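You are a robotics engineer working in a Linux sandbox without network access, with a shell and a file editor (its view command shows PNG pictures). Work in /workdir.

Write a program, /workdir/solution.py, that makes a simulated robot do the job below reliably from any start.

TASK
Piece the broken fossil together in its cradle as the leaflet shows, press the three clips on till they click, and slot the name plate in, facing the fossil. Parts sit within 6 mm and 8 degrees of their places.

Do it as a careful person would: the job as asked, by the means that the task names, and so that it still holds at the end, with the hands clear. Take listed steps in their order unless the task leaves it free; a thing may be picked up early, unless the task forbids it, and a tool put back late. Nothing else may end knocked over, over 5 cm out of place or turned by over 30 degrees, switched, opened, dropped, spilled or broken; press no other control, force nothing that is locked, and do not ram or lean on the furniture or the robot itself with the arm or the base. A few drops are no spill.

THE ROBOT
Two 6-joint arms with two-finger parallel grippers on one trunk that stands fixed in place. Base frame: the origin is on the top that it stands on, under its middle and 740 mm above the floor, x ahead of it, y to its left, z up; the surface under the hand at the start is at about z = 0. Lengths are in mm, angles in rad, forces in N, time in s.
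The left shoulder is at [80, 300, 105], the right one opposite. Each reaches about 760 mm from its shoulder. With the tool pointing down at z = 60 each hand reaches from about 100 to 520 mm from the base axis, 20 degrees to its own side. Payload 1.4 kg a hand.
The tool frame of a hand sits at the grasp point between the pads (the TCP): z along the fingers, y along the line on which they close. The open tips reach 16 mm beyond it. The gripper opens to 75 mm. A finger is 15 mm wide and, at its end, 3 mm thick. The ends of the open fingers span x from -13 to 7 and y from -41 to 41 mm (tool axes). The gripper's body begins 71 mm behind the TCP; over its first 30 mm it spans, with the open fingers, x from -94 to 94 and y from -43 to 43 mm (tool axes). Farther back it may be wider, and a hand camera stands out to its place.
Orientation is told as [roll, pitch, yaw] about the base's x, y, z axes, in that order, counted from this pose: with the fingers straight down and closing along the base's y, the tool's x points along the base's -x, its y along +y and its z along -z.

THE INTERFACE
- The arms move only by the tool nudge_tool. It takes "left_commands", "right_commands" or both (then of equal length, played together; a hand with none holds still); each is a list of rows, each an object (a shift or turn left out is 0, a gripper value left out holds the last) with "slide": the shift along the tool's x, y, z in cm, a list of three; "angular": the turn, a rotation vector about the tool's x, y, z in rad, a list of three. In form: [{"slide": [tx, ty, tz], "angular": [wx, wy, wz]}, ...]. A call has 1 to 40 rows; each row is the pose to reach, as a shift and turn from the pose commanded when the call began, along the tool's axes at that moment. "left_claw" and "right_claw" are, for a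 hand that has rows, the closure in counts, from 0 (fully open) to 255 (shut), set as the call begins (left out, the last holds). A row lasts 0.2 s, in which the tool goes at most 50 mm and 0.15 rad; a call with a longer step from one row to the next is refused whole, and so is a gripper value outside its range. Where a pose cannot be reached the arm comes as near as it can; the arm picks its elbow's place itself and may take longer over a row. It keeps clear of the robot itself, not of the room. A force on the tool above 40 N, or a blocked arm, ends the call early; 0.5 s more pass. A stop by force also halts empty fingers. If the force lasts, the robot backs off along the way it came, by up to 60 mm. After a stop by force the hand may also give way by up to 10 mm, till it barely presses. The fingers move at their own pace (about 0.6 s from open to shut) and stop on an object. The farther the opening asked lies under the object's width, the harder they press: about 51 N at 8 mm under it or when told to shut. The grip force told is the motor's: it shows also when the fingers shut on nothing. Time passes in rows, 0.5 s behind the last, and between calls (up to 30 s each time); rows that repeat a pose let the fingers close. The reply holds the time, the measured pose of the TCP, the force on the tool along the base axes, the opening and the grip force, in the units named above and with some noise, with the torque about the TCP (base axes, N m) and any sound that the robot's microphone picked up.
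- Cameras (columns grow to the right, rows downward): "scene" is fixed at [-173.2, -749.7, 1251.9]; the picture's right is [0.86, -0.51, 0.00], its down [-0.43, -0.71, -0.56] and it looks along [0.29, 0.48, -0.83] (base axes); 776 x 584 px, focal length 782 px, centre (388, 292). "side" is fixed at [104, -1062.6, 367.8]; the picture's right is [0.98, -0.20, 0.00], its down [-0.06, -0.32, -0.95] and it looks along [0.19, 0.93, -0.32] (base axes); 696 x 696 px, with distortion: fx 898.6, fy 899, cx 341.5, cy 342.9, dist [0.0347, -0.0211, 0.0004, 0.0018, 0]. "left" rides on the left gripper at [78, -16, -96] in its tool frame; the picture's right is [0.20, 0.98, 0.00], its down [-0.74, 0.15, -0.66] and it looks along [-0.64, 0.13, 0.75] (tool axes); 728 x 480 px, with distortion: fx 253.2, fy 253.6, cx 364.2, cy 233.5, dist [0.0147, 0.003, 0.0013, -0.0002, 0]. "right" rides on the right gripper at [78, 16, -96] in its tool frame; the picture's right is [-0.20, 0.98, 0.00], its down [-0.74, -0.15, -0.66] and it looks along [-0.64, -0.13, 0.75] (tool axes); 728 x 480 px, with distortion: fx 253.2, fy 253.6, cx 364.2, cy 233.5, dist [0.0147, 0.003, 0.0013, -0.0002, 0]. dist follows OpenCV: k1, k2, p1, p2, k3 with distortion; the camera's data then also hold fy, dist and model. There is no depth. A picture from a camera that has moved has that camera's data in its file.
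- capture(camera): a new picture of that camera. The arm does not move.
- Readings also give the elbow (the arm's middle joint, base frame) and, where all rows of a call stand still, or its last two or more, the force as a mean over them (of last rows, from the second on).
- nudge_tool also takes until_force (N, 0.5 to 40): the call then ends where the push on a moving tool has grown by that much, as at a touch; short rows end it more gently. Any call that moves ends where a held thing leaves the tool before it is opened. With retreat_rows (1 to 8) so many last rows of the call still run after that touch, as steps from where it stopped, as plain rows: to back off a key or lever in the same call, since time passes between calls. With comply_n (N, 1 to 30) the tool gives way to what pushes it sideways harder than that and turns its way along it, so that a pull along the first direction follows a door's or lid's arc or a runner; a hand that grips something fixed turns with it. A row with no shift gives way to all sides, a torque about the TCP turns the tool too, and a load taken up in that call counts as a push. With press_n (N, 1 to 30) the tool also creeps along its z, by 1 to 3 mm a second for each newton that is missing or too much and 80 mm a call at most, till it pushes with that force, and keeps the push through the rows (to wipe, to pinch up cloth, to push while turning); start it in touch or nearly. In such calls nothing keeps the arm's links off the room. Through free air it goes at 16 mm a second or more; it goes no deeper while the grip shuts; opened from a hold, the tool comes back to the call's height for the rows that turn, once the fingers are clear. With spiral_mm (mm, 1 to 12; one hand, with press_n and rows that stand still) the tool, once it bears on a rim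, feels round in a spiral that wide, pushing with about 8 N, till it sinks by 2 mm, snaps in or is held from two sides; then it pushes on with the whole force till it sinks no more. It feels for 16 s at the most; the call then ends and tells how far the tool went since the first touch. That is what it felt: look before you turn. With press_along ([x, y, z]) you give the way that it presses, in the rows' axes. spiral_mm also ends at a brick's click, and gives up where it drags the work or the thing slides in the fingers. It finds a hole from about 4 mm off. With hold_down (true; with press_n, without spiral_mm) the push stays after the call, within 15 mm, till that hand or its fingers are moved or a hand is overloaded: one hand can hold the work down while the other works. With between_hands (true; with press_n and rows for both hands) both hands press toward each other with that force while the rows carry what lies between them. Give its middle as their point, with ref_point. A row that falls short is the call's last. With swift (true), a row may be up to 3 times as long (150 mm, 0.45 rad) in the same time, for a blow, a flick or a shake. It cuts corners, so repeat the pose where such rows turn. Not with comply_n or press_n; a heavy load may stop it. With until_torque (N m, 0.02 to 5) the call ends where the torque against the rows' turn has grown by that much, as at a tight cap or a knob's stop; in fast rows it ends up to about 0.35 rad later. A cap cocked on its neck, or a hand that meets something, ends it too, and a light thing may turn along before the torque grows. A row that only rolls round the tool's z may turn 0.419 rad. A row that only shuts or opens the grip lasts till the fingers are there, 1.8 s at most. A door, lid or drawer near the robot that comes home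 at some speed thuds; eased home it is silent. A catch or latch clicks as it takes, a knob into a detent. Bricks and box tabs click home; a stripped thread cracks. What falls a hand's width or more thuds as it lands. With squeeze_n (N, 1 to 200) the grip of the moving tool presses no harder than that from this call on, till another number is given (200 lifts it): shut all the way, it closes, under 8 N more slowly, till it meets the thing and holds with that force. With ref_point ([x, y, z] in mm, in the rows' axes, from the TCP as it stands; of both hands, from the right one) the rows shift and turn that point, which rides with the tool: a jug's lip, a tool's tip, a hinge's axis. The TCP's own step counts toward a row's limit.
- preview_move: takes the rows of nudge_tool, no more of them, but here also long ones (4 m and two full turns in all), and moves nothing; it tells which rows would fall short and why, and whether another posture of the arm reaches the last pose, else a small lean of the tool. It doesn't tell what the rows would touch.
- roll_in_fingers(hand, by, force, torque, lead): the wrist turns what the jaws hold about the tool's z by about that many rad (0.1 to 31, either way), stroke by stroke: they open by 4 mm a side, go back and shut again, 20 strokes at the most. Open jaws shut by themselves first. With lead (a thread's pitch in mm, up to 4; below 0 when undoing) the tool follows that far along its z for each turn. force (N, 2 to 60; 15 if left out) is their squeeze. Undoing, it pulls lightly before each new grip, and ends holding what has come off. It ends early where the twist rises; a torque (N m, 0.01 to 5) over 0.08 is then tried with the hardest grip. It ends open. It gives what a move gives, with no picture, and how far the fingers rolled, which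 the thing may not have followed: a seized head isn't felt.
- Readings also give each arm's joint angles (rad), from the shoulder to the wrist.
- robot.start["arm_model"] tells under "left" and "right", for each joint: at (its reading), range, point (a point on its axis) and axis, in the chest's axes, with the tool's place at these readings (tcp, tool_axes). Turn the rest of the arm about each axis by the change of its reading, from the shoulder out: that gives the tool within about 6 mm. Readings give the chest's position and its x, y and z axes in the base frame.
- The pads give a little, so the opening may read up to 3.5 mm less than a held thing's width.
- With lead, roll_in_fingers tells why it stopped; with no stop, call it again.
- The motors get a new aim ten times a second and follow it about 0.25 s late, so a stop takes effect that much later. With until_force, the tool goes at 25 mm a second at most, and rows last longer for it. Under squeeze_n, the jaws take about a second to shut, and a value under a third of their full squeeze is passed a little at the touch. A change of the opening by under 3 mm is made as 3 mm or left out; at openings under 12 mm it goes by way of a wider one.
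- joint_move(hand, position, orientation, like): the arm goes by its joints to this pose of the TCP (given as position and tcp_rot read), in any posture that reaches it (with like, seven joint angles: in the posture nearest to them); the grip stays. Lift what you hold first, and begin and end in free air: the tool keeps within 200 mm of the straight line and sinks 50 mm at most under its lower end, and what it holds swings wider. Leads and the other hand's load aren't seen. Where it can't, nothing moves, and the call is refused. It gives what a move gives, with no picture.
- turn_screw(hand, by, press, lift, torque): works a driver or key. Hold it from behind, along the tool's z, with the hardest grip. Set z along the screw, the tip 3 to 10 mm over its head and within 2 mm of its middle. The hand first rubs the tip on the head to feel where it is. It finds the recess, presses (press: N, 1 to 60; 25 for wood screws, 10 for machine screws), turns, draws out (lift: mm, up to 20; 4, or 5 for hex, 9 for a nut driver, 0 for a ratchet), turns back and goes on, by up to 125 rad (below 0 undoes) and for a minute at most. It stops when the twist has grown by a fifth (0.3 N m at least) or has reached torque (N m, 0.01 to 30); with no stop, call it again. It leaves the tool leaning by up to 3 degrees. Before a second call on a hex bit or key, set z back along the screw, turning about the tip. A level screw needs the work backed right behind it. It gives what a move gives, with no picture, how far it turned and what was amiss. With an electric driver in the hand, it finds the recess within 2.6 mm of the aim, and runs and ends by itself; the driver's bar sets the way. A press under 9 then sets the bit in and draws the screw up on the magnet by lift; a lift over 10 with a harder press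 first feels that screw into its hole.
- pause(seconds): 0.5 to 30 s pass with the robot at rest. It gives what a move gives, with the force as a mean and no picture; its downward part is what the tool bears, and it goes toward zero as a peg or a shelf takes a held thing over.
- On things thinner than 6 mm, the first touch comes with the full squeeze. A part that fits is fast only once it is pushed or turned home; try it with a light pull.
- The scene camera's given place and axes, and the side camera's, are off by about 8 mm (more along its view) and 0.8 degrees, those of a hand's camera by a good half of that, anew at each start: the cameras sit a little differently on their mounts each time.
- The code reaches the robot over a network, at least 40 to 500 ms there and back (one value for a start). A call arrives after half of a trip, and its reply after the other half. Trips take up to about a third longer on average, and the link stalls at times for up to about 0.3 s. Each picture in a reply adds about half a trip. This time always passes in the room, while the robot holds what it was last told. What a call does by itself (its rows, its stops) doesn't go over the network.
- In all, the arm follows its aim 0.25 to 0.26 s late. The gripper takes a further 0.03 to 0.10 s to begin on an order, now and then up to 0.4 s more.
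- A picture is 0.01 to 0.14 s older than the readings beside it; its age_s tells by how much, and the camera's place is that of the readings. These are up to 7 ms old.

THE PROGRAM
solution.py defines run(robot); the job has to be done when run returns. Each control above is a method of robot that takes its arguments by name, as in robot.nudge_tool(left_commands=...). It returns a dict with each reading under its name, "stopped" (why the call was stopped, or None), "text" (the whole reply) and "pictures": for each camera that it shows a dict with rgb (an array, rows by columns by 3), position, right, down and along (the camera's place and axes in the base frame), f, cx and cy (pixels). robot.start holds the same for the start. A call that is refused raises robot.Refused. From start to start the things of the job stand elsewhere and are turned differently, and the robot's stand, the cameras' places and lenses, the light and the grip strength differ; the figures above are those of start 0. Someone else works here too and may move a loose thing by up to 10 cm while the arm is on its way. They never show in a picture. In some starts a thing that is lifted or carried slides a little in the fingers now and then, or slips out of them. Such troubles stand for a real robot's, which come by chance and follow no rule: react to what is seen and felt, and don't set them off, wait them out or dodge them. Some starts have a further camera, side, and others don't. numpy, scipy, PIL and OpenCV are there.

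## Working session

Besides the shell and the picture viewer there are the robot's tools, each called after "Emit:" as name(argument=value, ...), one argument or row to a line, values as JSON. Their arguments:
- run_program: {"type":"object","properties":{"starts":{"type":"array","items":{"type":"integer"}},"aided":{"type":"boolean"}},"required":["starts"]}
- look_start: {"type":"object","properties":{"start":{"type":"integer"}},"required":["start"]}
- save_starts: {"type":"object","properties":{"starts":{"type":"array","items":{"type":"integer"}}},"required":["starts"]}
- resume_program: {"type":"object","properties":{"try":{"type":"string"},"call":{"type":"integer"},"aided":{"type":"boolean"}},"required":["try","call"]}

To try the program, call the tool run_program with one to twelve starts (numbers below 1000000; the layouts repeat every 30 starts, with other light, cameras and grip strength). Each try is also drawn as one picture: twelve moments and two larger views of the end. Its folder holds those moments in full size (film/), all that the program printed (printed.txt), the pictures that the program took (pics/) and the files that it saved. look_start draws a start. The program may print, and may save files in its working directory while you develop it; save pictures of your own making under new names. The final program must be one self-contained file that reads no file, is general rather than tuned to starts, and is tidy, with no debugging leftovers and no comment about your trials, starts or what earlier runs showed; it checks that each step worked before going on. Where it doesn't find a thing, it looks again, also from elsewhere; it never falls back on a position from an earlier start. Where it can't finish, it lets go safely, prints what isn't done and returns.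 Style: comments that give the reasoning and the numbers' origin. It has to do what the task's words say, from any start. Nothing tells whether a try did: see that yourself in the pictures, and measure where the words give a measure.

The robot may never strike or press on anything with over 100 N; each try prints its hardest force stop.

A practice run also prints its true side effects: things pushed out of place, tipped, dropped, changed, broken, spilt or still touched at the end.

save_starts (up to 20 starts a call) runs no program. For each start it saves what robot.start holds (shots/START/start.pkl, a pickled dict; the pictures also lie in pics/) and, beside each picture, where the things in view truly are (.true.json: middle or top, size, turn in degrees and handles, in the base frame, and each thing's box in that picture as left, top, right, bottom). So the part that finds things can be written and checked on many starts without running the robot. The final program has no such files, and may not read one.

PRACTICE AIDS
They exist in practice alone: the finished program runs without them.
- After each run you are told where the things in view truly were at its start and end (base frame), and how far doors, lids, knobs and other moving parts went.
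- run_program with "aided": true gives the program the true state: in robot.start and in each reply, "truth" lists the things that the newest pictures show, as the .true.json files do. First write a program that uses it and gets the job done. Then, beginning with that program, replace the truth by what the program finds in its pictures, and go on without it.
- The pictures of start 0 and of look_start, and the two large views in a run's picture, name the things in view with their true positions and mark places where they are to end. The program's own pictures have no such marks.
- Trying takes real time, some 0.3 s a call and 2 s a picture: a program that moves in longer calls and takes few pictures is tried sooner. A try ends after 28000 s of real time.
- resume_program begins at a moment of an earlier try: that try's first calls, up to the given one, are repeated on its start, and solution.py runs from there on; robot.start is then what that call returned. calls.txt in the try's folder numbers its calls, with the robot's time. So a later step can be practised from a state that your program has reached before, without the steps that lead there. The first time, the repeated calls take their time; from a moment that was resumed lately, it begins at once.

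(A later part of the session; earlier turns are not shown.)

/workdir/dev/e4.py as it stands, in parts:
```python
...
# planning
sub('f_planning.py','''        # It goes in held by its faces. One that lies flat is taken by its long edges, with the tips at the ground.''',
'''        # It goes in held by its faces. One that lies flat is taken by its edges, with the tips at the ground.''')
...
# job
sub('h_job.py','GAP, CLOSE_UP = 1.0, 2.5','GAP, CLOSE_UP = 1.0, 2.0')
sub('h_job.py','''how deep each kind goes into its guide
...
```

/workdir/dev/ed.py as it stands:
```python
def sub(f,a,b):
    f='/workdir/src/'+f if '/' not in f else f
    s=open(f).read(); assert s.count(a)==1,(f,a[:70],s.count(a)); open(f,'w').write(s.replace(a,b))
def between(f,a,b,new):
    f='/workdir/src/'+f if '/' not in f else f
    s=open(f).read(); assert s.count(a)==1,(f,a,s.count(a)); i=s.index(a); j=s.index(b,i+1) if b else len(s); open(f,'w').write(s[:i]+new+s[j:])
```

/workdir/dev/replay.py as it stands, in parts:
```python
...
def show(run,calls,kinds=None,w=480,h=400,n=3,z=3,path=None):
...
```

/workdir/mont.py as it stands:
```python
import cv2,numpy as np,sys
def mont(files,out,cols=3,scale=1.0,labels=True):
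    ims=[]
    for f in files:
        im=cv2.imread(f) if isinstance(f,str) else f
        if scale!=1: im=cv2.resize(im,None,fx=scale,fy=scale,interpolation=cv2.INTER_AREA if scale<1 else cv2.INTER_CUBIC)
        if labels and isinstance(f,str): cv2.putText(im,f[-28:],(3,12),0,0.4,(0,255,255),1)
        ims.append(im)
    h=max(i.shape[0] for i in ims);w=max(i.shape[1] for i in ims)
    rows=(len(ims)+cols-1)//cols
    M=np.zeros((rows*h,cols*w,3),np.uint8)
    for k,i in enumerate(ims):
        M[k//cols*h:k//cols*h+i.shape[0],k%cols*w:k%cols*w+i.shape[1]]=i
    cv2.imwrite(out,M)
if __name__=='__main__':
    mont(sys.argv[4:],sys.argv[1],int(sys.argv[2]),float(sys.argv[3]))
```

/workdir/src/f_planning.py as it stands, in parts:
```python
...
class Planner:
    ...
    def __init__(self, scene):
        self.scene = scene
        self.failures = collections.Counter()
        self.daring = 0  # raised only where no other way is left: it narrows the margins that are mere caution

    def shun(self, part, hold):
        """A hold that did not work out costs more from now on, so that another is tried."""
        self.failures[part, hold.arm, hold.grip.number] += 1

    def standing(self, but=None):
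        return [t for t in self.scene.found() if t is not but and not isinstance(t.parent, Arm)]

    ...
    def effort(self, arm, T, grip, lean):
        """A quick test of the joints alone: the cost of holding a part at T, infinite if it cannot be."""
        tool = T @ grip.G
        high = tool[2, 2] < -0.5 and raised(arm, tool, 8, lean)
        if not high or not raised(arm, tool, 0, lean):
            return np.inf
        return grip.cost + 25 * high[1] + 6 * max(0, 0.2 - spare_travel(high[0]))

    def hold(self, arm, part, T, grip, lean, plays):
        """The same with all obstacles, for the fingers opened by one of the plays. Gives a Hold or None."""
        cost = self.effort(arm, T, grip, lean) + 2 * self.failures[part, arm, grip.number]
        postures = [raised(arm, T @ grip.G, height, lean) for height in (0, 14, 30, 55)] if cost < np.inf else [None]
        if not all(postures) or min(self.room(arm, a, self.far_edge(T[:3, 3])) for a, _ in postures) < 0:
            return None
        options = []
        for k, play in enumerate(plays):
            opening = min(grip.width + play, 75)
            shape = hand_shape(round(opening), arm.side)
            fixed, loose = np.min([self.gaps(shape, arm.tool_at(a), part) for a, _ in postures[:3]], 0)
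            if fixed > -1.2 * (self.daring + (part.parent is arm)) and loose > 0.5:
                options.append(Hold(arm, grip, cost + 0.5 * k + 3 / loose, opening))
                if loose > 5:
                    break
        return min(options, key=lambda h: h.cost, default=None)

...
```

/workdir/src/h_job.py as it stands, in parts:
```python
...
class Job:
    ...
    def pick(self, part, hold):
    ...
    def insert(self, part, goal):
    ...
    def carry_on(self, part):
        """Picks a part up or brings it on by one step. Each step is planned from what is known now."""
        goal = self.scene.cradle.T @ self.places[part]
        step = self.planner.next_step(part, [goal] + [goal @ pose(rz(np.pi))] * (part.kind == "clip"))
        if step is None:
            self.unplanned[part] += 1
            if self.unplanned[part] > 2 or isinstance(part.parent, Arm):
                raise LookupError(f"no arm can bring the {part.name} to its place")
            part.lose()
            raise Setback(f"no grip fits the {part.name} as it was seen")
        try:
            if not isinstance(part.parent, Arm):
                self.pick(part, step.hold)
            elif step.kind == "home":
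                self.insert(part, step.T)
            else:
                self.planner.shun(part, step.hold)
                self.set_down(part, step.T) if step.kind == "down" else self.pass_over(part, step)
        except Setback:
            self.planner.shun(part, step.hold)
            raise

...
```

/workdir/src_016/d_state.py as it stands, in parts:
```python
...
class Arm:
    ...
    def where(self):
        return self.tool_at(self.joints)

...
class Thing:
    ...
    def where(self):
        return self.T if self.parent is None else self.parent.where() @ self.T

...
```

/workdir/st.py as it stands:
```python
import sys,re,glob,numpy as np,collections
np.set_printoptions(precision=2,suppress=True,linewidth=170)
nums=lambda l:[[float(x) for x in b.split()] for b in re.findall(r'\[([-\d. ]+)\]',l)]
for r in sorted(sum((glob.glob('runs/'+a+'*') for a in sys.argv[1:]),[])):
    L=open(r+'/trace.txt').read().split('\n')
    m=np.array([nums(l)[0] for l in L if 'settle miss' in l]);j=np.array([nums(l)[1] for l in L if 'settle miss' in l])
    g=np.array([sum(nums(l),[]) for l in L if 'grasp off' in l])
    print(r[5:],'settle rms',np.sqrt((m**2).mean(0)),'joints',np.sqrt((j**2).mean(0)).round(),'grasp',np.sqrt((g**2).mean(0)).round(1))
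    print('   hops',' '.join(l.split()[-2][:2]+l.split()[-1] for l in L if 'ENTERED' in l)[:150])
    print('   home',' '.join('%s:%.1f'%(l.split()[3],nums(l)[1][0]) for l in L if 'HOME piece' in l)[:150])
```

```bash
cd /workdir && cat tru.py && ls runs/017_start24 && python st.py 017 && grep -h -E "SEAT|ENTERED plate" runs/017_*/trace.txt | tr '\n' ' '; echo; grep -h "shows" runs/017_*/trace.txt | awk '{print $(NF>0?5:1)}' | sort | uniq -c
```

```text
from dev.load import *
def show(name,c,yaw,pts):
    pts=np.array(pts,float).reshape(-1,2);x=((pts-c)@rz(np.radians(yaw))[:2,:2])[:,0];x=np.sort(x)[::-1]
    print(name,np.array([v-PIECE_X[8-i]-PIECES[8-i].centre[0] for i,v in enumerate(x)]).round(1))
if __name__=='__main__':
    show('b16',(301,19),13,[247,-2,280,7,305,11,337,20,368,25,393,33,424,39])
    show('b4',(278,103),-154,[352,148,327,134,296,119,273,110,244,94,215,82,191,69,163,57])
    show('b7',(384.5,-128),-96,[385,-41,384,-71,380,-104,375,-129,374,-162,368,-193,367,-220,363,-250])
    show('b3',(296,-171),-155,[371,-127,345,-140,314,-155,290,-164,261,-180,232,-191,209,-205,181,-217])
    show('s3',(296,-171),-155,[403,-113,379,-123,352,-137,320,-151,296,-162,266,-177,235,-191,210,-204,181,-216])
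    show('s8',(238,-142.5),167,[339,-157,306,-150,271,-142,247,-136,211,-128,179,-121,152,-115,121,-108])
    show('s24',(305,-125),-53,[225,-33,241,-55,260,-78,280,-105,295,-126,317,-153,336,-180,354,-202,373,-227])
calls.txt
film
film.png
pics
printed.txt
rec.pkl
solution.py
trace.txt
017_start0 settle rms [0.48 0.47 0.65] joints [2. 3. 4. 3. 2. 2.] grasp [1.5 0.8 0.2 0.5 0.6 0.5]
   hops pi1 pi1 pi1 pi1 pi1 pi1 pi1 pi1 pi1 cl1 cl1 cl1 pl3
   home 1:-278.3 1:2.0 2:112.9 2:2.0 3:-99.9 3:1.7 4:-262.9 4:-261.4 4:-258.5 4:1.9 5:242.8 5:244.1 5:1.7 6:-89.3 6:2.5 7:-72.2 7:-88.2 7:2.6 8:192.2 8:2.8 9:
017_start1 settle rms [0.55 0.46 0.61] joints [2. 2. 4. 3. 2. 2.] grasp [0.1 0.2 0.1 0.3 0.3 0.5]
   hops pi1 pi1 pi1 pi1 pi1 pi1 pi1 pi1 pi1 cl1 cl1 cl1 pl1
   home 1:-264.6 1:-235.0 1:-0.7 2:-0.8 2:-0.1 3:-267.8 3:0.3 4:-67.2 4:2.3 5:-43.3 5:1.6 6:5.7 6:2.9 7:-153.4 7:2.3 8:245.0 8:1.7 9:-34.1 9:1.5 1:-0.7 2:-0.1
017_start19 settle rms [0.49 0.53 0.75] joints [1. 3. 5. 4. 3. 3.] grasp [0.2 0.1 0.1 0.3 0.6 0.5]
   hops pi3 pi1 pi1 pi2 pi1 pi1 pi1 pi1 pi2 cl3 cl1 cl1 pl1
   home 1:-146.0 1:1.6 2:5.2 2:-13.1 2:2.9 3:21.5 3:3.1 4:-131.7 4:2.3 5:195.5 5:2.9 6:-55.3 6:2.5 7:99.6 7:128.8 7:95.2 7:1.6 8:114.0 8:2.3 9:128.1 9:2.7 1:1
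017_start2 settle rms [0.56 0.5  0.61] joints [2. 3. 4. 3. 2. 2.] grasp [0.1 0.1 0.1 0.5 0.7 0.6]
   hops pi1 pi1 pi2 pi2 pi1 pi1 pi1 pi1 pi1 cl1 cl1 cl1 pl1
   home 1:-210.3 1:-135.7 1:-0.3 2:-124.6 2:0.2 3:-228.2 3:1.6 4:-14.5 4:2.5 5:-126.5 5:-88.4 5:2.8 6:-58.2 6:1.4 7:-91.1 7:27.9 7:2.2 8:144.2 8:88.8 8:86.3 8
017_start24 settle rms [0.75 0.63 1.59] joints [2. 3. 6. 4. 2. 3.] grasp [0.1 0.1 0.2 0.6 0.5 0.5]
   hops pi1 pi1 pi1 pi1 pi2 pi1 pi1 pi1 pi1 cl1 cl1 cl1 pl1
   home 1:-347.4 1:2.2 2:132.5 2:0.6 3:-190.9 3:-129.5 3:1.0 4:-224.7 4:-74.8 4:-55.8 4:-55.5 4:-55.9 4:-55.2 4:-200.3 4:-213.1 4:1.6 5:268.5 5:1.7 6:-232.8 6
017_start27 settle rms [0.54 0.53 0.77] joints [2. 4. 6. 4. 2. 2.] grasp [0.1 0.2 0.1 0.5 0.5 0.6]
   hops pi2 pi2 pi1 pi1 pi1 pi1 pi1 pi2 pi1 cl1 cl1 cl1 pl9
   home 1:-471.0 1:-1.2 2:290.0 2:2.1 3:-295.7 3:2.1 4:-412.1 4:1.1 5:269.2 5:3.5 6:-217.9 6:2.2 7:-370.5 7:2.3 8:451.9 8:3.7 9:-90.4 9:1.5 1:-1.2 2:2.1 3:2.1
017_start3 settle rms [0.62 0.52 0.66] joints [2. 2. 4. 3. 2. 2.] grasp [0.7 0.8 0.1 0.7 0.5 0.6]
   hops pi1 pi1 pi1 pi1 pi1 pi1 pi1 pi1 pi1 cl7 cl1 cl2 pl1
   home 1:-284.8 1:-158.2 1:0.4 2:3.2 2:-0.0 3:-239.9 3:1.4 4:-102.2 4:-69.7 4:1.5 5:11.8 5:2.2 6:-75.8 6:-41.2 6:2.3 7:-185.4 7:1.2 8:245.5 8:1.6 9:0.9 9:0.9
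017_start8 settle rms [0.53 0.49 0.81] joints [3. 4. 6. 4. 2. 3.] grasp [0.1 0.1 0.2 0.7 0.6 0.4]
   hops pi2 pi1 pi1 pi2 pi1 pi1 pi1 pi2 pi1 cl1 cl1 cl1 pl3
   home 1:-14.1 1:-0.4 2:-189.6 2:2.3 3:-93.8 3:1.2 4:156.6 4:2.1 5:-158.4 5:1.0 6:129.2 6:1.0 7:50.8 7:135.5 7:1.5 8:75.8 8:1.4 9:281.5 9:214.8 9:1.6 1:-0.4 
439   SEAT True 439   ENTERED plate 3 403   SEAT True 403   ENTERED plate 1 452   SEAT True 452   ENTERED plate 1 483   SEAT True 483   ENTERED plate 1 589   SEAT True 589   ENTERED plate 1 403   SEAT True 403   ENTERED plate 9 465   SEAT True 465   ENTERED plate 1 420   SEAT True 420   ENTERED plate 3 
     36 None
    372 True
```

```bash
cd /workdir && W=150 ./tr 017_start24 138 205
```

```text
140     see piece 9  None 0.00 L0  
140     see piece 7  True 0.53 0.57 L381 [0.2 0.1 -0.0][0.1 0.1 0.3] 
140     see piece 4  True 0.69 L521 [-0.1 0.0 0.0][0.4 0.2 0.2] 
142     settle miss [0.1 -0.1 0.0] [-1 -0 1 -0 2 3]
143     see piece 4  True 0.70 0.71 L549 [0.0 0.3 0.3][0.0 0.2 0.1] 
144     settle miss [0.4 -0.1 -0.9] [1 1 2 -6 -2 -5]
145   grasp off [0.1 0.1 0.2][0.4 -0.4 0.8] width 37.5 of 38.3
147     see piece 4  True 0.60 0.60 L480 [-0.4 1.4 0.4][-0.8 0.2 -0.5] inhand [-0.4 1.4 0.4][-0.8 0.2 -0.5]
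147 STEP ('home', 'left', '0.4', '[0.46 0.00 -0.89]', '[-7.6 -0.3 24.2]', '[316 -147 26]', 'tilt 0', 'daring', 0)
147 INSERT piece 4 from the wide end
149 PRINT Trying again: the piece 4 from the wide end slipped out.
149 FIND piece 4 from the wide end
149 SEARCH AT [383 -1 10]
156     see piece 4  True 0.57 L331 [-0.0 0.0 -0.0][0.0 -0.1 -0.0] 
156     see piece 4  None 0.32 L516  
156     see piece 4  False 0.18 L286  
156   FALLEN cpu 14
156   FOUND [353 -35 23] up [0.33 -0.93 0.14] x [-0.80 -0.50 0.33]
156   HOME piece 4 from the wide end False [-74.7 57.2 -90.8][-74.8 99.8 -4.5]
156 STEP ('down', 'left', '12.6', '[0.00 1.00 0.00]', '[0.0 -12.0 10.4]', '[390 -15 15]', 'tilt 50', 'daring', 0)
156 PICK piece 4 from the wide end
159     see piece 4  False 0.20 L239  
159 PRINT Trying again: the piece 4 from the wide end is not where it was.
159 FIND piece 4 from the wide end
159 SEARCH AT [353 -35 10]
166     see piece 4  None 0.40 L304  
166     see piece 4  None 0.38 L181  
166     see piece 4  True 0.83 L185 [-0.1 -0.0 0.6][0.0 -0.1 0.0] 
166   FALLEN cpu 14
166   FOUND [352 -33 11] up [-0.96 0.27 -0.00] x [-0.23 -0.14 -0.96]
166   HOME piece 4 from the wide end False [121.4 -25.7 -123.5][-55.8 98.2 -14.3]
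166 STEP ('down', 'left', '6.8', '[0.80 0.00 -0.61]', '[-14.0 0.0 17.7]', '[395 179 13]', 'tilt 13', 'daring', 0)
166 PICK piece 4 from the wide end
169     see piece 4  True 0.65 L724 [-2.1 -0.6 -2.0][-0.2 0.3 -0.4] 
169 PRINT Trying again: no room for the fingers at the piece 4 from the wide end.
169   HOME piece 4 from the wide end False [121.1 -21.3 -124.7][-55.5 98.0 -14.0]
169 STEP ('down', 'left', '12.6', '[1.00 0.00 0.00]', '[-12.0 0.0 10.4]', '[390 -15 15]', 'tilt 50', 'daring', 0)
169 PICK piece 4 from the wide end
171     see piece 4  False 0.35 L258  
171 PRINT Trying again: the piece 4 from the wide end is not where it was.
171 FIND piece 4 from the wide end
171 SEARCH AT [352 -34 10]
178     see piece 4  None 0.42 L300  
178     see piece 4  None 0.42 L195  
178     see piece 4  True 0.83 L196 [0.3 0.1 0.3][-0.0 0.1 -0.0] 
178   FALLEN cpu 14
178   FOUND [352 -33 11] up [-0.96 0.28 -0.03] x [-0.23 -0.16 -0.96]
178   HOME piece 4 from the wide end False [122.6 -27.0 -121.9][-55.9 98.3 -14.5]
178 STEP ('down', 'left', '7.8', '[0.88 0.00 -0.48]', '[-14.5 0.0 15.7]', '[396 180 16]', 'tilt 21', 'daring', 0)
178 PICK piece 4 from the wide end
181     see piece 4  True 0.65 L624 [-2.0 -0.0 -2.6][-0.8 0.7 -0.9] 
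181 PRINT Trying again: no room for the fingers at the piece 4 from the wide end.
181   HOME piece 4 from the wide end False [123.3 -22.1 -122.8][-55.2 97.7 -13.4]
181 STEP ('down', 'left', '12.9', '[0.94 -0.34 0.00]', '[-13.2 5.5 10.4]', '[389 -15 12]', 'tilt 50', 'daring', 0)
181 PICK piece 4 from the wide end
183     see piece 4  True 0.87 L188 [-0.0 -2.4 0.2][-0.2 0.2 1.1] 
186     settle miss [-0.7 1.0 0.3] [1 -2 3 2 -1 -1]
187     see piece 4  True 0.87 0.90 L189 [-0.3 -0.6 0.2][-0.2 0.1 0.1] 
189     settle miss [-0.1 0.0 -0.2] [0 3 -4 3 -1 0]
190   grasp off [-0.1 0.1 -0.0][-0.1 0.0 0.3] width 21.6 of 20.8
192     see piece 4  True 0.75 0.77 L272 [-1.8 -0.8 5.0][-0.8 -0.7 -0.0] inhand [-1.8 -0.8 5.0][-0.8 -0.7 -0.0]
192 STEP ('down', 'left', '9.9', '[0.91 -0.42 -0.02]', '[-10.7 6.7 10.8]', '[387 179 22]', 'tilt 49', 'daring', 0)
192 SET_DOWN piece 4 from the wide end
195     see piece 4  True 0.63 0.63 L319 [0.1 0.1 0.3][-0.1 0.2 0.0] inhand [0.1 0.1 0.3][-0.1 0.2 0.0]
195     see piece 9  True 0.64 0.64 L379 [0.1 0.0 -0.0][-0.5 0.3 0.4] 
195     see piece 7  True 0.69 0.70 L770 [-0.1 -0.0 0.0][0.0 -0.4 0.2] 
198     settle miss [-0.4 -0.0 -0.7] [0 1 0 3 -1 -4]
199     see piece 4  True 0.64 0.65 L324 [-0.0 0.1 -0.2][-0.1 0.3 0.1] inhand [-0.0 0.1 -0.2][-0.1 0.3 0.1]
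203 FIND piece 4 from the wide end
203 SEARCH AT [396 177 10]
```

```bash
cd /workdir && cat dev/replay.py | head -80; cat cr.py; ls runs/017_start24/pics | sed -n 40,70p | tr '\n' ' '
```

```text
"""Replays a run with its own solution.py, and keeps a record of every fit that follow/confirm made."""
import sys,glob,pickle,importlib.util,copy,os,numpy as np,cv2
sys.path[:0]=['/workdir/dev','/workdir']
from mont import mont
np.set_printoptions(precision=2,suppress=True,linewidth=170)
def module(path):
    sp=importlib.util.spec_from_file_location('runsol',path);m=importlib.util.module_from_spec(sp);sp.loader.exec_module(m);return m
class Done(BaseException): pass
class Fake:
    class Refused(Exception): pass
    def __init__(s,run,upto=1e9):
        s.start,s.rec=pickle.load(open(f'{run}/rec.pkl','rb'));s.log=[];s.upto=upto
        for k,p in s.start['pictures'].items(): p['rgb']=cv2.imread(f'{run}/pics/000_{k}.png')[:,:,::-1].copy()
        files=iter(sorted((f for f in glob.glob(f'{run}/pics/*.png') if '/000_' not in f),key=lambda f:int(f.split('/')[-1].split('_')[0])))
        for n,kw,r in s.rec:
            for k,p in r['pictures'].items(): p['file']=next(files,None)
    def __getattr__(s,name):
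        def call(**kw):
            if len(s.log)>=min(len(s.rec),s.upto): raise Done
            n,k,r=s.rec[len(s.log)];s.log.append((n,k,r))
            assert n==name,(len(s.log),n,name)
            for p in r['pictures'].values(): s.file=p['file']
            return {**r,'pictures':{c:{**p,'rgb':cv2.imread(p['file'])[:,:,::-1].copy()} for c,p in r['pictures'].items()}}
        return call
def replay(run,upto=1e9,hook=None,path=None):
    m=module(path or f'{run}/solution.py');robot=Fake(run,upto);job=m.Job(robot);m.print=lambda *a:None
    if hook: hook(m,job,robot)
    try: job.run()
    except (Done,TypeError) as e: pass
    return m,job,robot
def overlay(m,view,shape,T,others,col=(0,255,0),z=3,pad=25,also=None):
    im=cv2.resize(view.rgb[:,:,::-1],None,fx=z,fy=z,interpolation=cv2.INTER_CUBIC)
    o=m.Outline(view,shape,T,others)
    if len(o.uv):
        off,st=o.edges(2.5,1)
        for (u,v),d,s in zip(o.uv,off[:,0],st[:,0]): cv2.circle(im,(int((u+.5)*z),int((v+.5)*z)),1,col if s>.3 and abs(d)<1 else (0,0,255),-1)
    c=view.pixels(m.apply(T,shape.centre));
    return im,c*z
def crop(im,c,w,h):
    im=cv2.copyMakeBorder(im,h,h,w,w,0);x,y=int(c[0])+w,int(c[1])+h;return im[y-h//2:y+h//2,x-w//2:x+w//2].copy()
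def label(im,t): cv2.putText(im,t,(4,14),0,.5,(255,255,255),3);cv2.putText(im,t,(4,14),0,.5,(0,0,0),1);return im
def grid(ims,n,f='/workdir/v/a.png'):
    ims=list(ims)+[np.zeros_like(ims[0])]*(-len(ims)%n)
    cv2.imwrite(f,np.vstack([np.hstack(ims[i:i+n]) for i in range(0,len(ims),n)]))
def show(run,calls,kinds=None,w=480,h=400,n=3,z=3,path=None):
    ims=[]
    def hook(m,job,robot):
        for name in ('follow','confirm'):
            def new(s,view,thing,*a,old=getattr(m.Scene,name)):
                r=old(s,view,thing,*a)
                if len(robot.log) in calls and (thing.kind in kinds if kinds else thing in s.parts) and thing.T is not None:
                    im,c=overlay(m,view,thing.shape,s.in_camera(view,thing)[0],s.around(view,thing),z=z)
                    if 0<c[0]<728*z and 0<c[1]<480*z: ims.append(label(crop(im,c,w,h),'%d %s %s'%(len(robot.log),thing.name[:8],r)))
                return r
            setattr(m.Scene,name,new)
    replay(run,max(calls),hook,path);grid(ims,n)
def whole(run,calls,kinds,box=(100,0,628,320),z=2,n=1,path=None):
    ims={}
    def hook(m,job,robot):
        for name in ('follow','confirm'):
            def new(s,view,thing,*a,old=getattr(m.Scene,name)):
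                r=old(s,view,thing,*a)
                if len(robot.log) in calls:
                    im=cv2.resize(view.rgb[:,:,::-1],None,fx=z,fy=z,interpolation=cv2.INTER_CUBIC)
                    for t in s.found():
                        if t.kind in kinds:
                            o=m.Outline(view,t.shape,s.in_camera(view,t)[0],s.around(view,t))
                            if len(o.uv):
                                off,st=o.edges(2.5,1)
                                for (u,v),d,q in zip(o.uv,off[:,0],st[:,0]): cv2.circle(im,(int((u+.5)*z),int((v+.5)*z)),1,(0,255,0) if q>.3 and abs(d)<1 else (0,0,255),-1)
                    ims[len(robot.log)]=label(im[box[1]*z:box[3]*z,box[0]*z:box[2]*z].copy(),str(len(robot.log)))
                return r
            setattr(m.Scene,name,new)
    replay(run,max(calls),hook,path);grid(list(ims.values()),n)
import sys,cv2,numpy as np
from dev.load import load
# cr.py run box zoom from to [max]
run=sys.argv[1];x0,y0,x1,y1=map(int,sys.argv[2].split(','));z=float(sys.argv[3]);ims=[]
st,log=load('runs/'+run);a,b=int(sys.argv[4]),int(sys.argv[5])
for i,(n,kw,r) in enumerate(log,1):
    if a<=i<=b and n=='capture':
        f=list(r['pictures'].values())[0]['file']
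        im=cv2.resize(cv2.imread(f)[y0:y1,x0:x1],None,fx=z,fy=z,interpolation=cv2.INTER_CUBIC);cv2.putText(im,'%d %s'%(i,kw['camera']),(4,14),0,.5,(255,255,255),1);ims.append(im)
ims=ims[:int(sys.argv[6]) if len(sys.argv)>6 else 6]
n=max(1,1300//ims[0].shape[1]);n=min(n,len(ims));ims+=[ims[0]*0]*(-len(ims)%n)
cv2.imwrite('v/a.png',np.vstack([np.hstack(ims[i:i+n]) for i in range(0,len(ims),n)]))
041_right.png 045_left.json 045_left.png 048_left.json 048_left.png 053_left.json 053_left.png 057_left.json 057_left.png 062_left.json 062_left.png 068_left.json 068_left.png 070_left.json 070_left.png 077_left.json 077_left.png 081_right.json 081_right.png 083_right.json 083_right.png 088_right.json 088_right.png 091_right.json 091_right.png 094_right.json 094_right.png 097_right.json 097_right.png 099_right.json 099_right.png 
```

```bash
cd /workdir && W=150 ./tr 017_start24 203 225; W=150 ./tr 017_start24 510 545 | grep -v settle
```

```text
203 FIND piece 4 from the wide end
203 SEARCH AT [396 177 10]
209     see piece 4  True 0.62 L226 [0.4 0.1 -0.1][0.3 0.0 -0.0] 
209     see piece 4  True 0.48 L143 [0.0 -0.0 0.1][-1.1 0.3 1.2] 
209     see piece 4  True 0.66 L117 [0.2 -0.0 -0.1][-0.3 -0.2 0.3] 
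209   FALLEN cpu 14
209   FOUND [409 173 19] up [-0.98 0.22 -0.04] x [0.06 0.21 -0.98]
209   HOME piece 4 from the wide end False [-11.3 93.1 30.1][-200.3 267.5 -5.9]
209 STEP ('down', 'left', '11.6', '[1.00 0.00 0.00]', '[-13.4 0.0 8.0]', '[386 176 24]', 'tilt 50', 'daring', 0)
209 PICK piece 4 from the wide end
211     see piece 9  True 0.66 0.69 L622 [-0.0 -0.0 0.0][0.0 0.0 0.0] 
211     see piece 7  True 0.73 0.73 L442 [-0.0 0.0 0.0][0.1 0.0 -0.1] 
211     see piece 4  True 0.63 L135 [-0.0 -0.0 0.7][-0.6 -0.3 0.4] 
213     settle miss [0.7 0.9 0.7] [1 -7 7 -7 4 0]
214     see piece 4  True 0.71 0.71 L169 [0.3 0.4 0.1][-0.6 0.2 -0.1] 
215     settle miss [0.1 -0.8 -0.0] [-1 4 -6 4 -2 5]
216   grasp off [0.1 0.1 -0.2][-0.5 -0.7 -0.2] width 37.8 of 38.3
218     see piece 4  True 0.72 0.72 L269 [0.1 0.8 0.4][-0.5 0.2 0.3] inhand [0.1 0.8 0.4][-0.5 0.2 0.3]
218 STEP ('down', 'left', '10.3', '[1.00 -0.01 0.01]', '[-13.6 -0.1 8.2]', '[386 176 24]', 'tilt 51', 'daring', 0)
218 SET_DOWN piece 4 from the wide end
221     see piece 4  True 0.75 0.74 L270 [0.0 -0.2 -0.0][0.0 -0.0 -0.0] inhand [0.0 -0.2 -0.0][0.0 -0.0 -0.0]
221     see piece 9  None 0.00 L0  
221     see piece 7  True 0.66 0.66 L929 [-0.1 0.1 0.1][-0.1 0.1 0.3] 
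223     settle miss [-0.5 0.4 -1.2] [3 1 3 -2 -6 -6]
224     see piece 4  True 0.77 0.76 L270 [0.0 -0.2 -0.0][-0.0 0.0 -0.0] inhand [0.0 -0.2 -0.0][-0.0 0.0 -0.0]
512     see clip 3 True 0.82 L415 [-0.5 -2.0 0.1][0.9 0.7 -0.3] 
514     see clip 3 True 0.65 0.71 L488 [0.1 -0.8 -0.0][0.4 -0.4 -0.5] 
516   grasp off [-0.1 0.1 -0.0][-0.4 -0.6 0.6] width 10.3 of 10.1
518     see clip 3 True 0.81 0.81 L386 [1.3 -0.2 -0.4][0.1 -0.5 -0.2] inhand [1.3 -0.2 -0.4][0.1 -0.5 -0.2]
518 STEP ('home', 'right', '1.8', '[-0.00 -0.27 -0.96]', '[0.0 5.1 40.8]', '[239 -50 26]', 'tilt 0', 'daring', 0)
518 INSERT clip 3
521     see clip 3 True 0.61 0.60 L359 [0.2 0.1 0.1][0.0 -0.0 0.0] inhand [0.2 0.1 0.1][0.0 -0.0 0.0]
521   OFFSET [10.5 2.5 0.5][-0.7 1.7 56.0]
523   OFFSET [3.7 0.7 -0.1][-0.3 -0.0 16.5]
523 PRINT Trying again: out of reach.
523 STEP ('home', 'right', '3.9', '[-0.00 -0.28 -0.96]', '[-0.0 5.3 40.7]', '[239 -50 26]', 'tilt 0', 'daring', 0)
523 INSERT clip 3
526     see clip 3 True 0.61 0.61 L337 [0.5 0.1 0.1][-0.0 0.2 0.0] inhand [0.5 0.1 0.1][-0.0 0.2 0.0]
526   OFFSET [9.5 2.5 -0.0][-1.7 4.1 53.3]
530   OFFSET [3.5 1.0 -0.1][0.4 0.5 18.4]
530 PRINT Trying again: out of reach.
530 STEP ('down', 'right', '3.3', '[0.00 -0.28 -0.96]', '[-0.1 5.5 40.7]', '[284 132 9]', 'tilt 0', 'daring', 0)
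530 SET_DOWN clip 3
531     via 1
533     see clip 3 True 0.79 0.79 L362 [-0.2 -0.1 0.0][0.0 -0.1 0.0] inhand [-0.2 -0.1 0.0][0.0 -0.1 0.0]
537     see clip 3 True 0.76 0.77 L363 [-0.4 -0.1 0.0][0.1 -0.3 0.1] inhand [-0.4 -0.1 0.0][0.1 -0.3 0.1]
541 STEP ('home', 'left', '0.8', '[0.00 0.00 -1.00]', '[0.0 0.0 40.2]', '[239 -50 26]', 'tilt 0', 'daring', 0)
541 PICK clip 3
544     see clip 3 True 0.86 L441 [-1.0 -0.9 0.3][0.8 2.0 -0.6] 
```

```bash
cd /workdir && cat > t60.py <<'EOF'
import sys; sys.path.insert(0,'dev')
from replay import *
show('runs/017_start24',[156,159,166,169,171,183,209],['piece'],w=300,h=260,n=5,z=3)
EOF
OMP_NUM_THREADS=1 timeout 570 python t60.py
```

```text
(no output)
```

View /workdir/v/a.png

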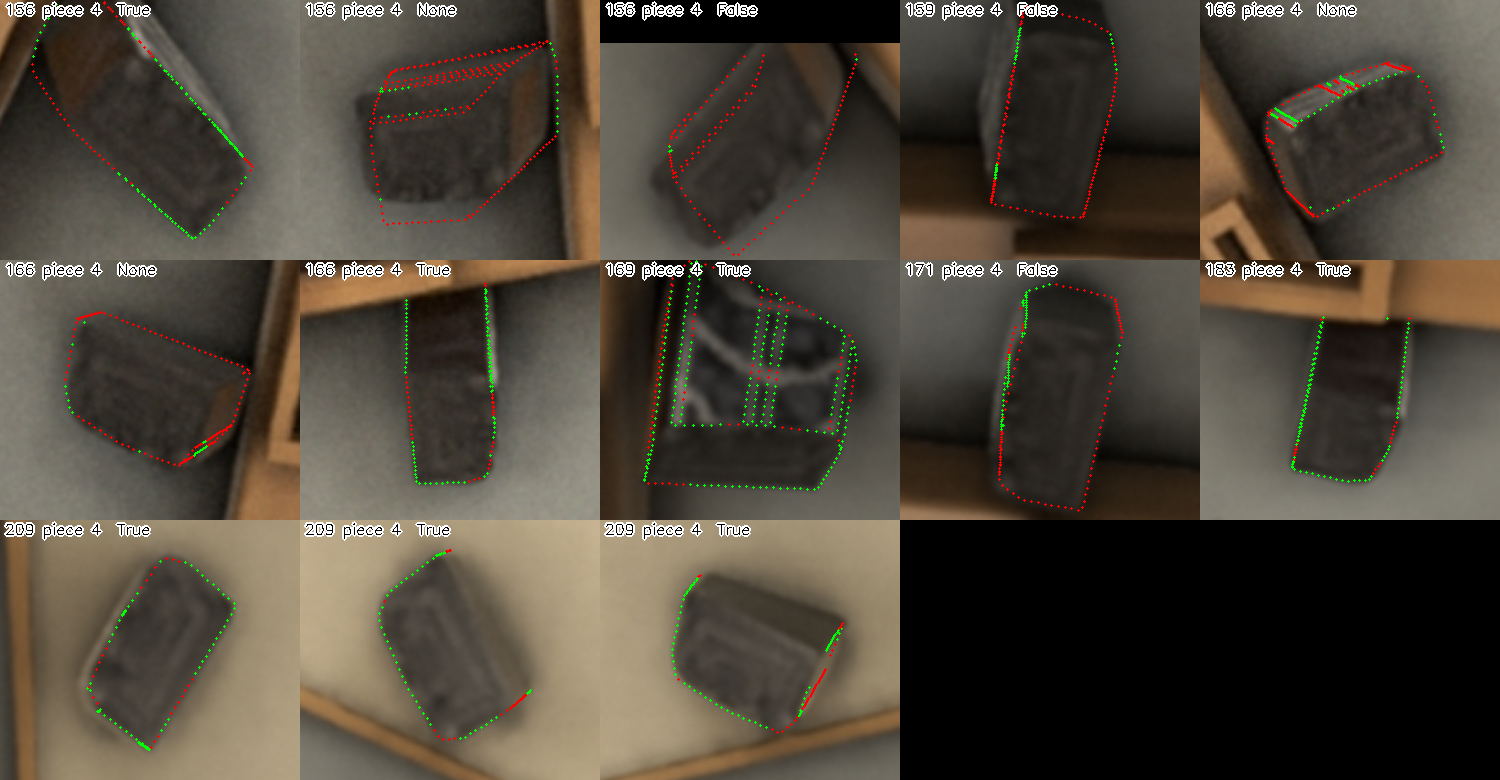

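```bash
cd /workdir && cat > dev/e5.py <<'EOF'
import sys; sys.path.insert(0,'/workdir/dev')
from ed import *
sub('f_planning.py','self.failures = collections.Counter()','self.failures = collections.defaultdict(list)')
between('f_planning.py','    def shun(','    def standing','''    def shun(self, part, hold, place=None):
        """A hold that did not work out costs more from now on, near a place or anywhere, so that another is tried."""
        self.failures[part, hold.arm, hold.grip.number].append(place)

''')
sub('f_planning.py','''        cost = self.effort(arm, T, grip, lean) + 2 * self.failures[part, arm, grip.number]
''','''        failures = [p is None or np.linalg.norm(p - T[:3, 3]) < 35 for p in self.failures[part, arm, grip.number]]
        cost = self.effort(arm, T, grip, lean) + 2 * sum(failures)
''')
sub('h_job.py','''        try:
            if not isinstance(part.parent, Arm):
                self.pick(part, step.hold)
''','''        lying_at = None if isinstance(part.parent, Arm) else part.where()[:3, 3]
        try:
            if lying_at is not None:
                self.pick(part, step.hold)
''')
sub('h_job.py','''        except Setback:
            self.planner.shun(part, step.hold)
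''','''        except Setback:
            self.planner.shun(part, step.hold, lying_at)
''')
EOF
python dev/e5.py && python dev/build.py dev/trace.py dev/rec.py && python -c "import solution" && W=130 ./tr 017_start27 375 403 | grep -E "hop|OFFSET|inhand|press" ; W=130 ./tr 017_start1 283 292
```

```text
2190 lines
381     see name pla True 0.60 0.61 L259 [-0.1 0.6 -0.1][-0.5 -0.2 0.1] inhand [-0.1 0.6 -0.1][-0.5 -0.2 0.1]
384     see name pla True 0.52 0.72 L289 [0.5 -1.8 0.1][-0.4 0.2 -2.0] inhand [0.5 -1.8 0.1][-0.4 0.2 -2.0]
384   OFFSET [0.0 -2.0 0.2][2.4 -0.3 48.2]
386   OFFSET [0.3 -0.2 0.1][0.1 1.5 21.5]
388   OFFSET [-0.0 0.1 -0.1][0.2 -0.2 12.9]
389     hop [0.1 0.2 -0.1][-0.0 0.8 10.8] F [1.5 0.4 8.5]
390     hop [0.6 0.3 -0.1][0.4 0.7 10.7] F [-0.2 0.3 6.8]
391   OFFSET [0.7 0.3 -0.1][0.2 0.6 11.3]
392     hop [0.4 0.1 -0.1][-0.6 0.8 11.3] F [2.7 -0.3 8.1]
393     hop [0.3 0.1 -0.2][-0.1 -0.4 11.0] F [2.2 -0.2 9.2]
394     hop [0.2 0.1 -0.3][1.1 0.1 10.9] F [1.5 0.6 8.9]
395     hop [0.6 0.3 -0.1][-0.9 0.4 10.7] F [0.8 0.3 7.7]
396   OFFSET [0.7 0.2 -0.1][-0.5 0.5 11.4]
397     hop [0.7 0.2 -0.2][0.3 -0.4 11.4] F [1.0 -0.3 8.0]
398     hop [0.6 0.2 -0.3][0.4 1.2 11.4] F [1.7 0.3 7.4]
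399     hop [0.4 0.2 -0.1][-1.8 0.1 3.0] F [-0.5 -0.4 2.8]
400   OFFSET [0.5 0.2 -0.1][-1.9 0.6 3.2]
401     press [0.0 -3.0 -2.0] miss [0.5 -2.1 2.7] [-0.5 -0.4 0.1] F [-1.3 1.5 2.8] spare 0.29
402     press [-0.0 3.0 -2.0] miss [0.3 3.0 3.3] [-0.4 0.6 -0.2] F [0.6 -2.2 3.6] spare 0.29
403     press [-0.0 -0.0 -3.0] miss [0.7 0.4 2.8] [-0.4 0.2 0.0] F [-2.1 -0.7 2.5] spare 0.29
284     shows piece 7  True 0.66 L416 [-0.7 0.8 -0.1][-0.3 -0.1 0.3]
284     shows piece 8  True 0.75 L336 [-1.1 0.2 -1.0][2.2 -0.5 3.9]
284     shows piece 9  True 0.83 L432 [-1.3 -0.1 -0.0][-0.6 0.2 1.3]
284   HOME piece 1 from the wide end True [0.0 0.0 0.0][-0.7 -0.0 0.0]
284   HOME piece 2 from the wide end True [0.0 0.0 0.0][-0.1 -0.0 0.0]
284   HOME piece 3 from the wide end True [0.0 0.0 0.0][0.3 -0.0 -0.0]
284   HOME piece 4 from the wide end True [0.0 0.0 0.0][2.3 0.0 0.0]
284   HOME piece 5 from the wide end True [0.0 0.0 0.0][1.6 0.0 -0.0]
284   HOME piece 6 from the wide end True [0.0 0.0 0.0][2.9 0.0 -0.0]
284   HOME piece 7 from the wide end True [0.0 0.0 0.0][2.3 0.0 -0.0]
284   HOME piece 8 from the wide end True [0.0 0.0 0.0][1.7 0.0 -0.0]
284   HOME piece 9 from the wide end True [0.0 0.0 0.0][1.5 0.0 -0.0]
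284 STEP ('pass', 'right', '3.2', '[1.00 0.00 0.00]', '[-12.7 -19.0 27.8]', '[253 -7 112]', 'tilt 28', 'daring', 0)
284 PICK clip 1
286     see clip 1 True 0.86 L554 [0.3 3.0 -1.7][0.1 -0.1 -0.1] 
286 PRINT Trying again: no room for the fingers at the clip 1.
286 STEP ('pass', 'right', '3.4', '[1.00 0.00 0.00]', '[-12.7 38.0 6.0]', '[258 -9 115]', 'tilt 47', 'daring', 0)
286 PICK clip 1
288     see clip 1 True 0.88 L334 [0.6 -0.7 0.1][-0.5 0.0 0.6] 
289     settle miss [-0.5 -0.0 0.8] [0 -2 -0 2 -0 -2]
290     see clip 1 True 0.86 0.89 L365 [-0.1 -1.0 0.3][0.5 -0.2 -0.1] 
291     settle miss [0.2 0.1 -0.1] [1 1 -0 -1 -2 1]
292   grasp off [0.1 0.1 -0.1][-0.1 -0.2 0.1] width 10.1 of 10.4
```

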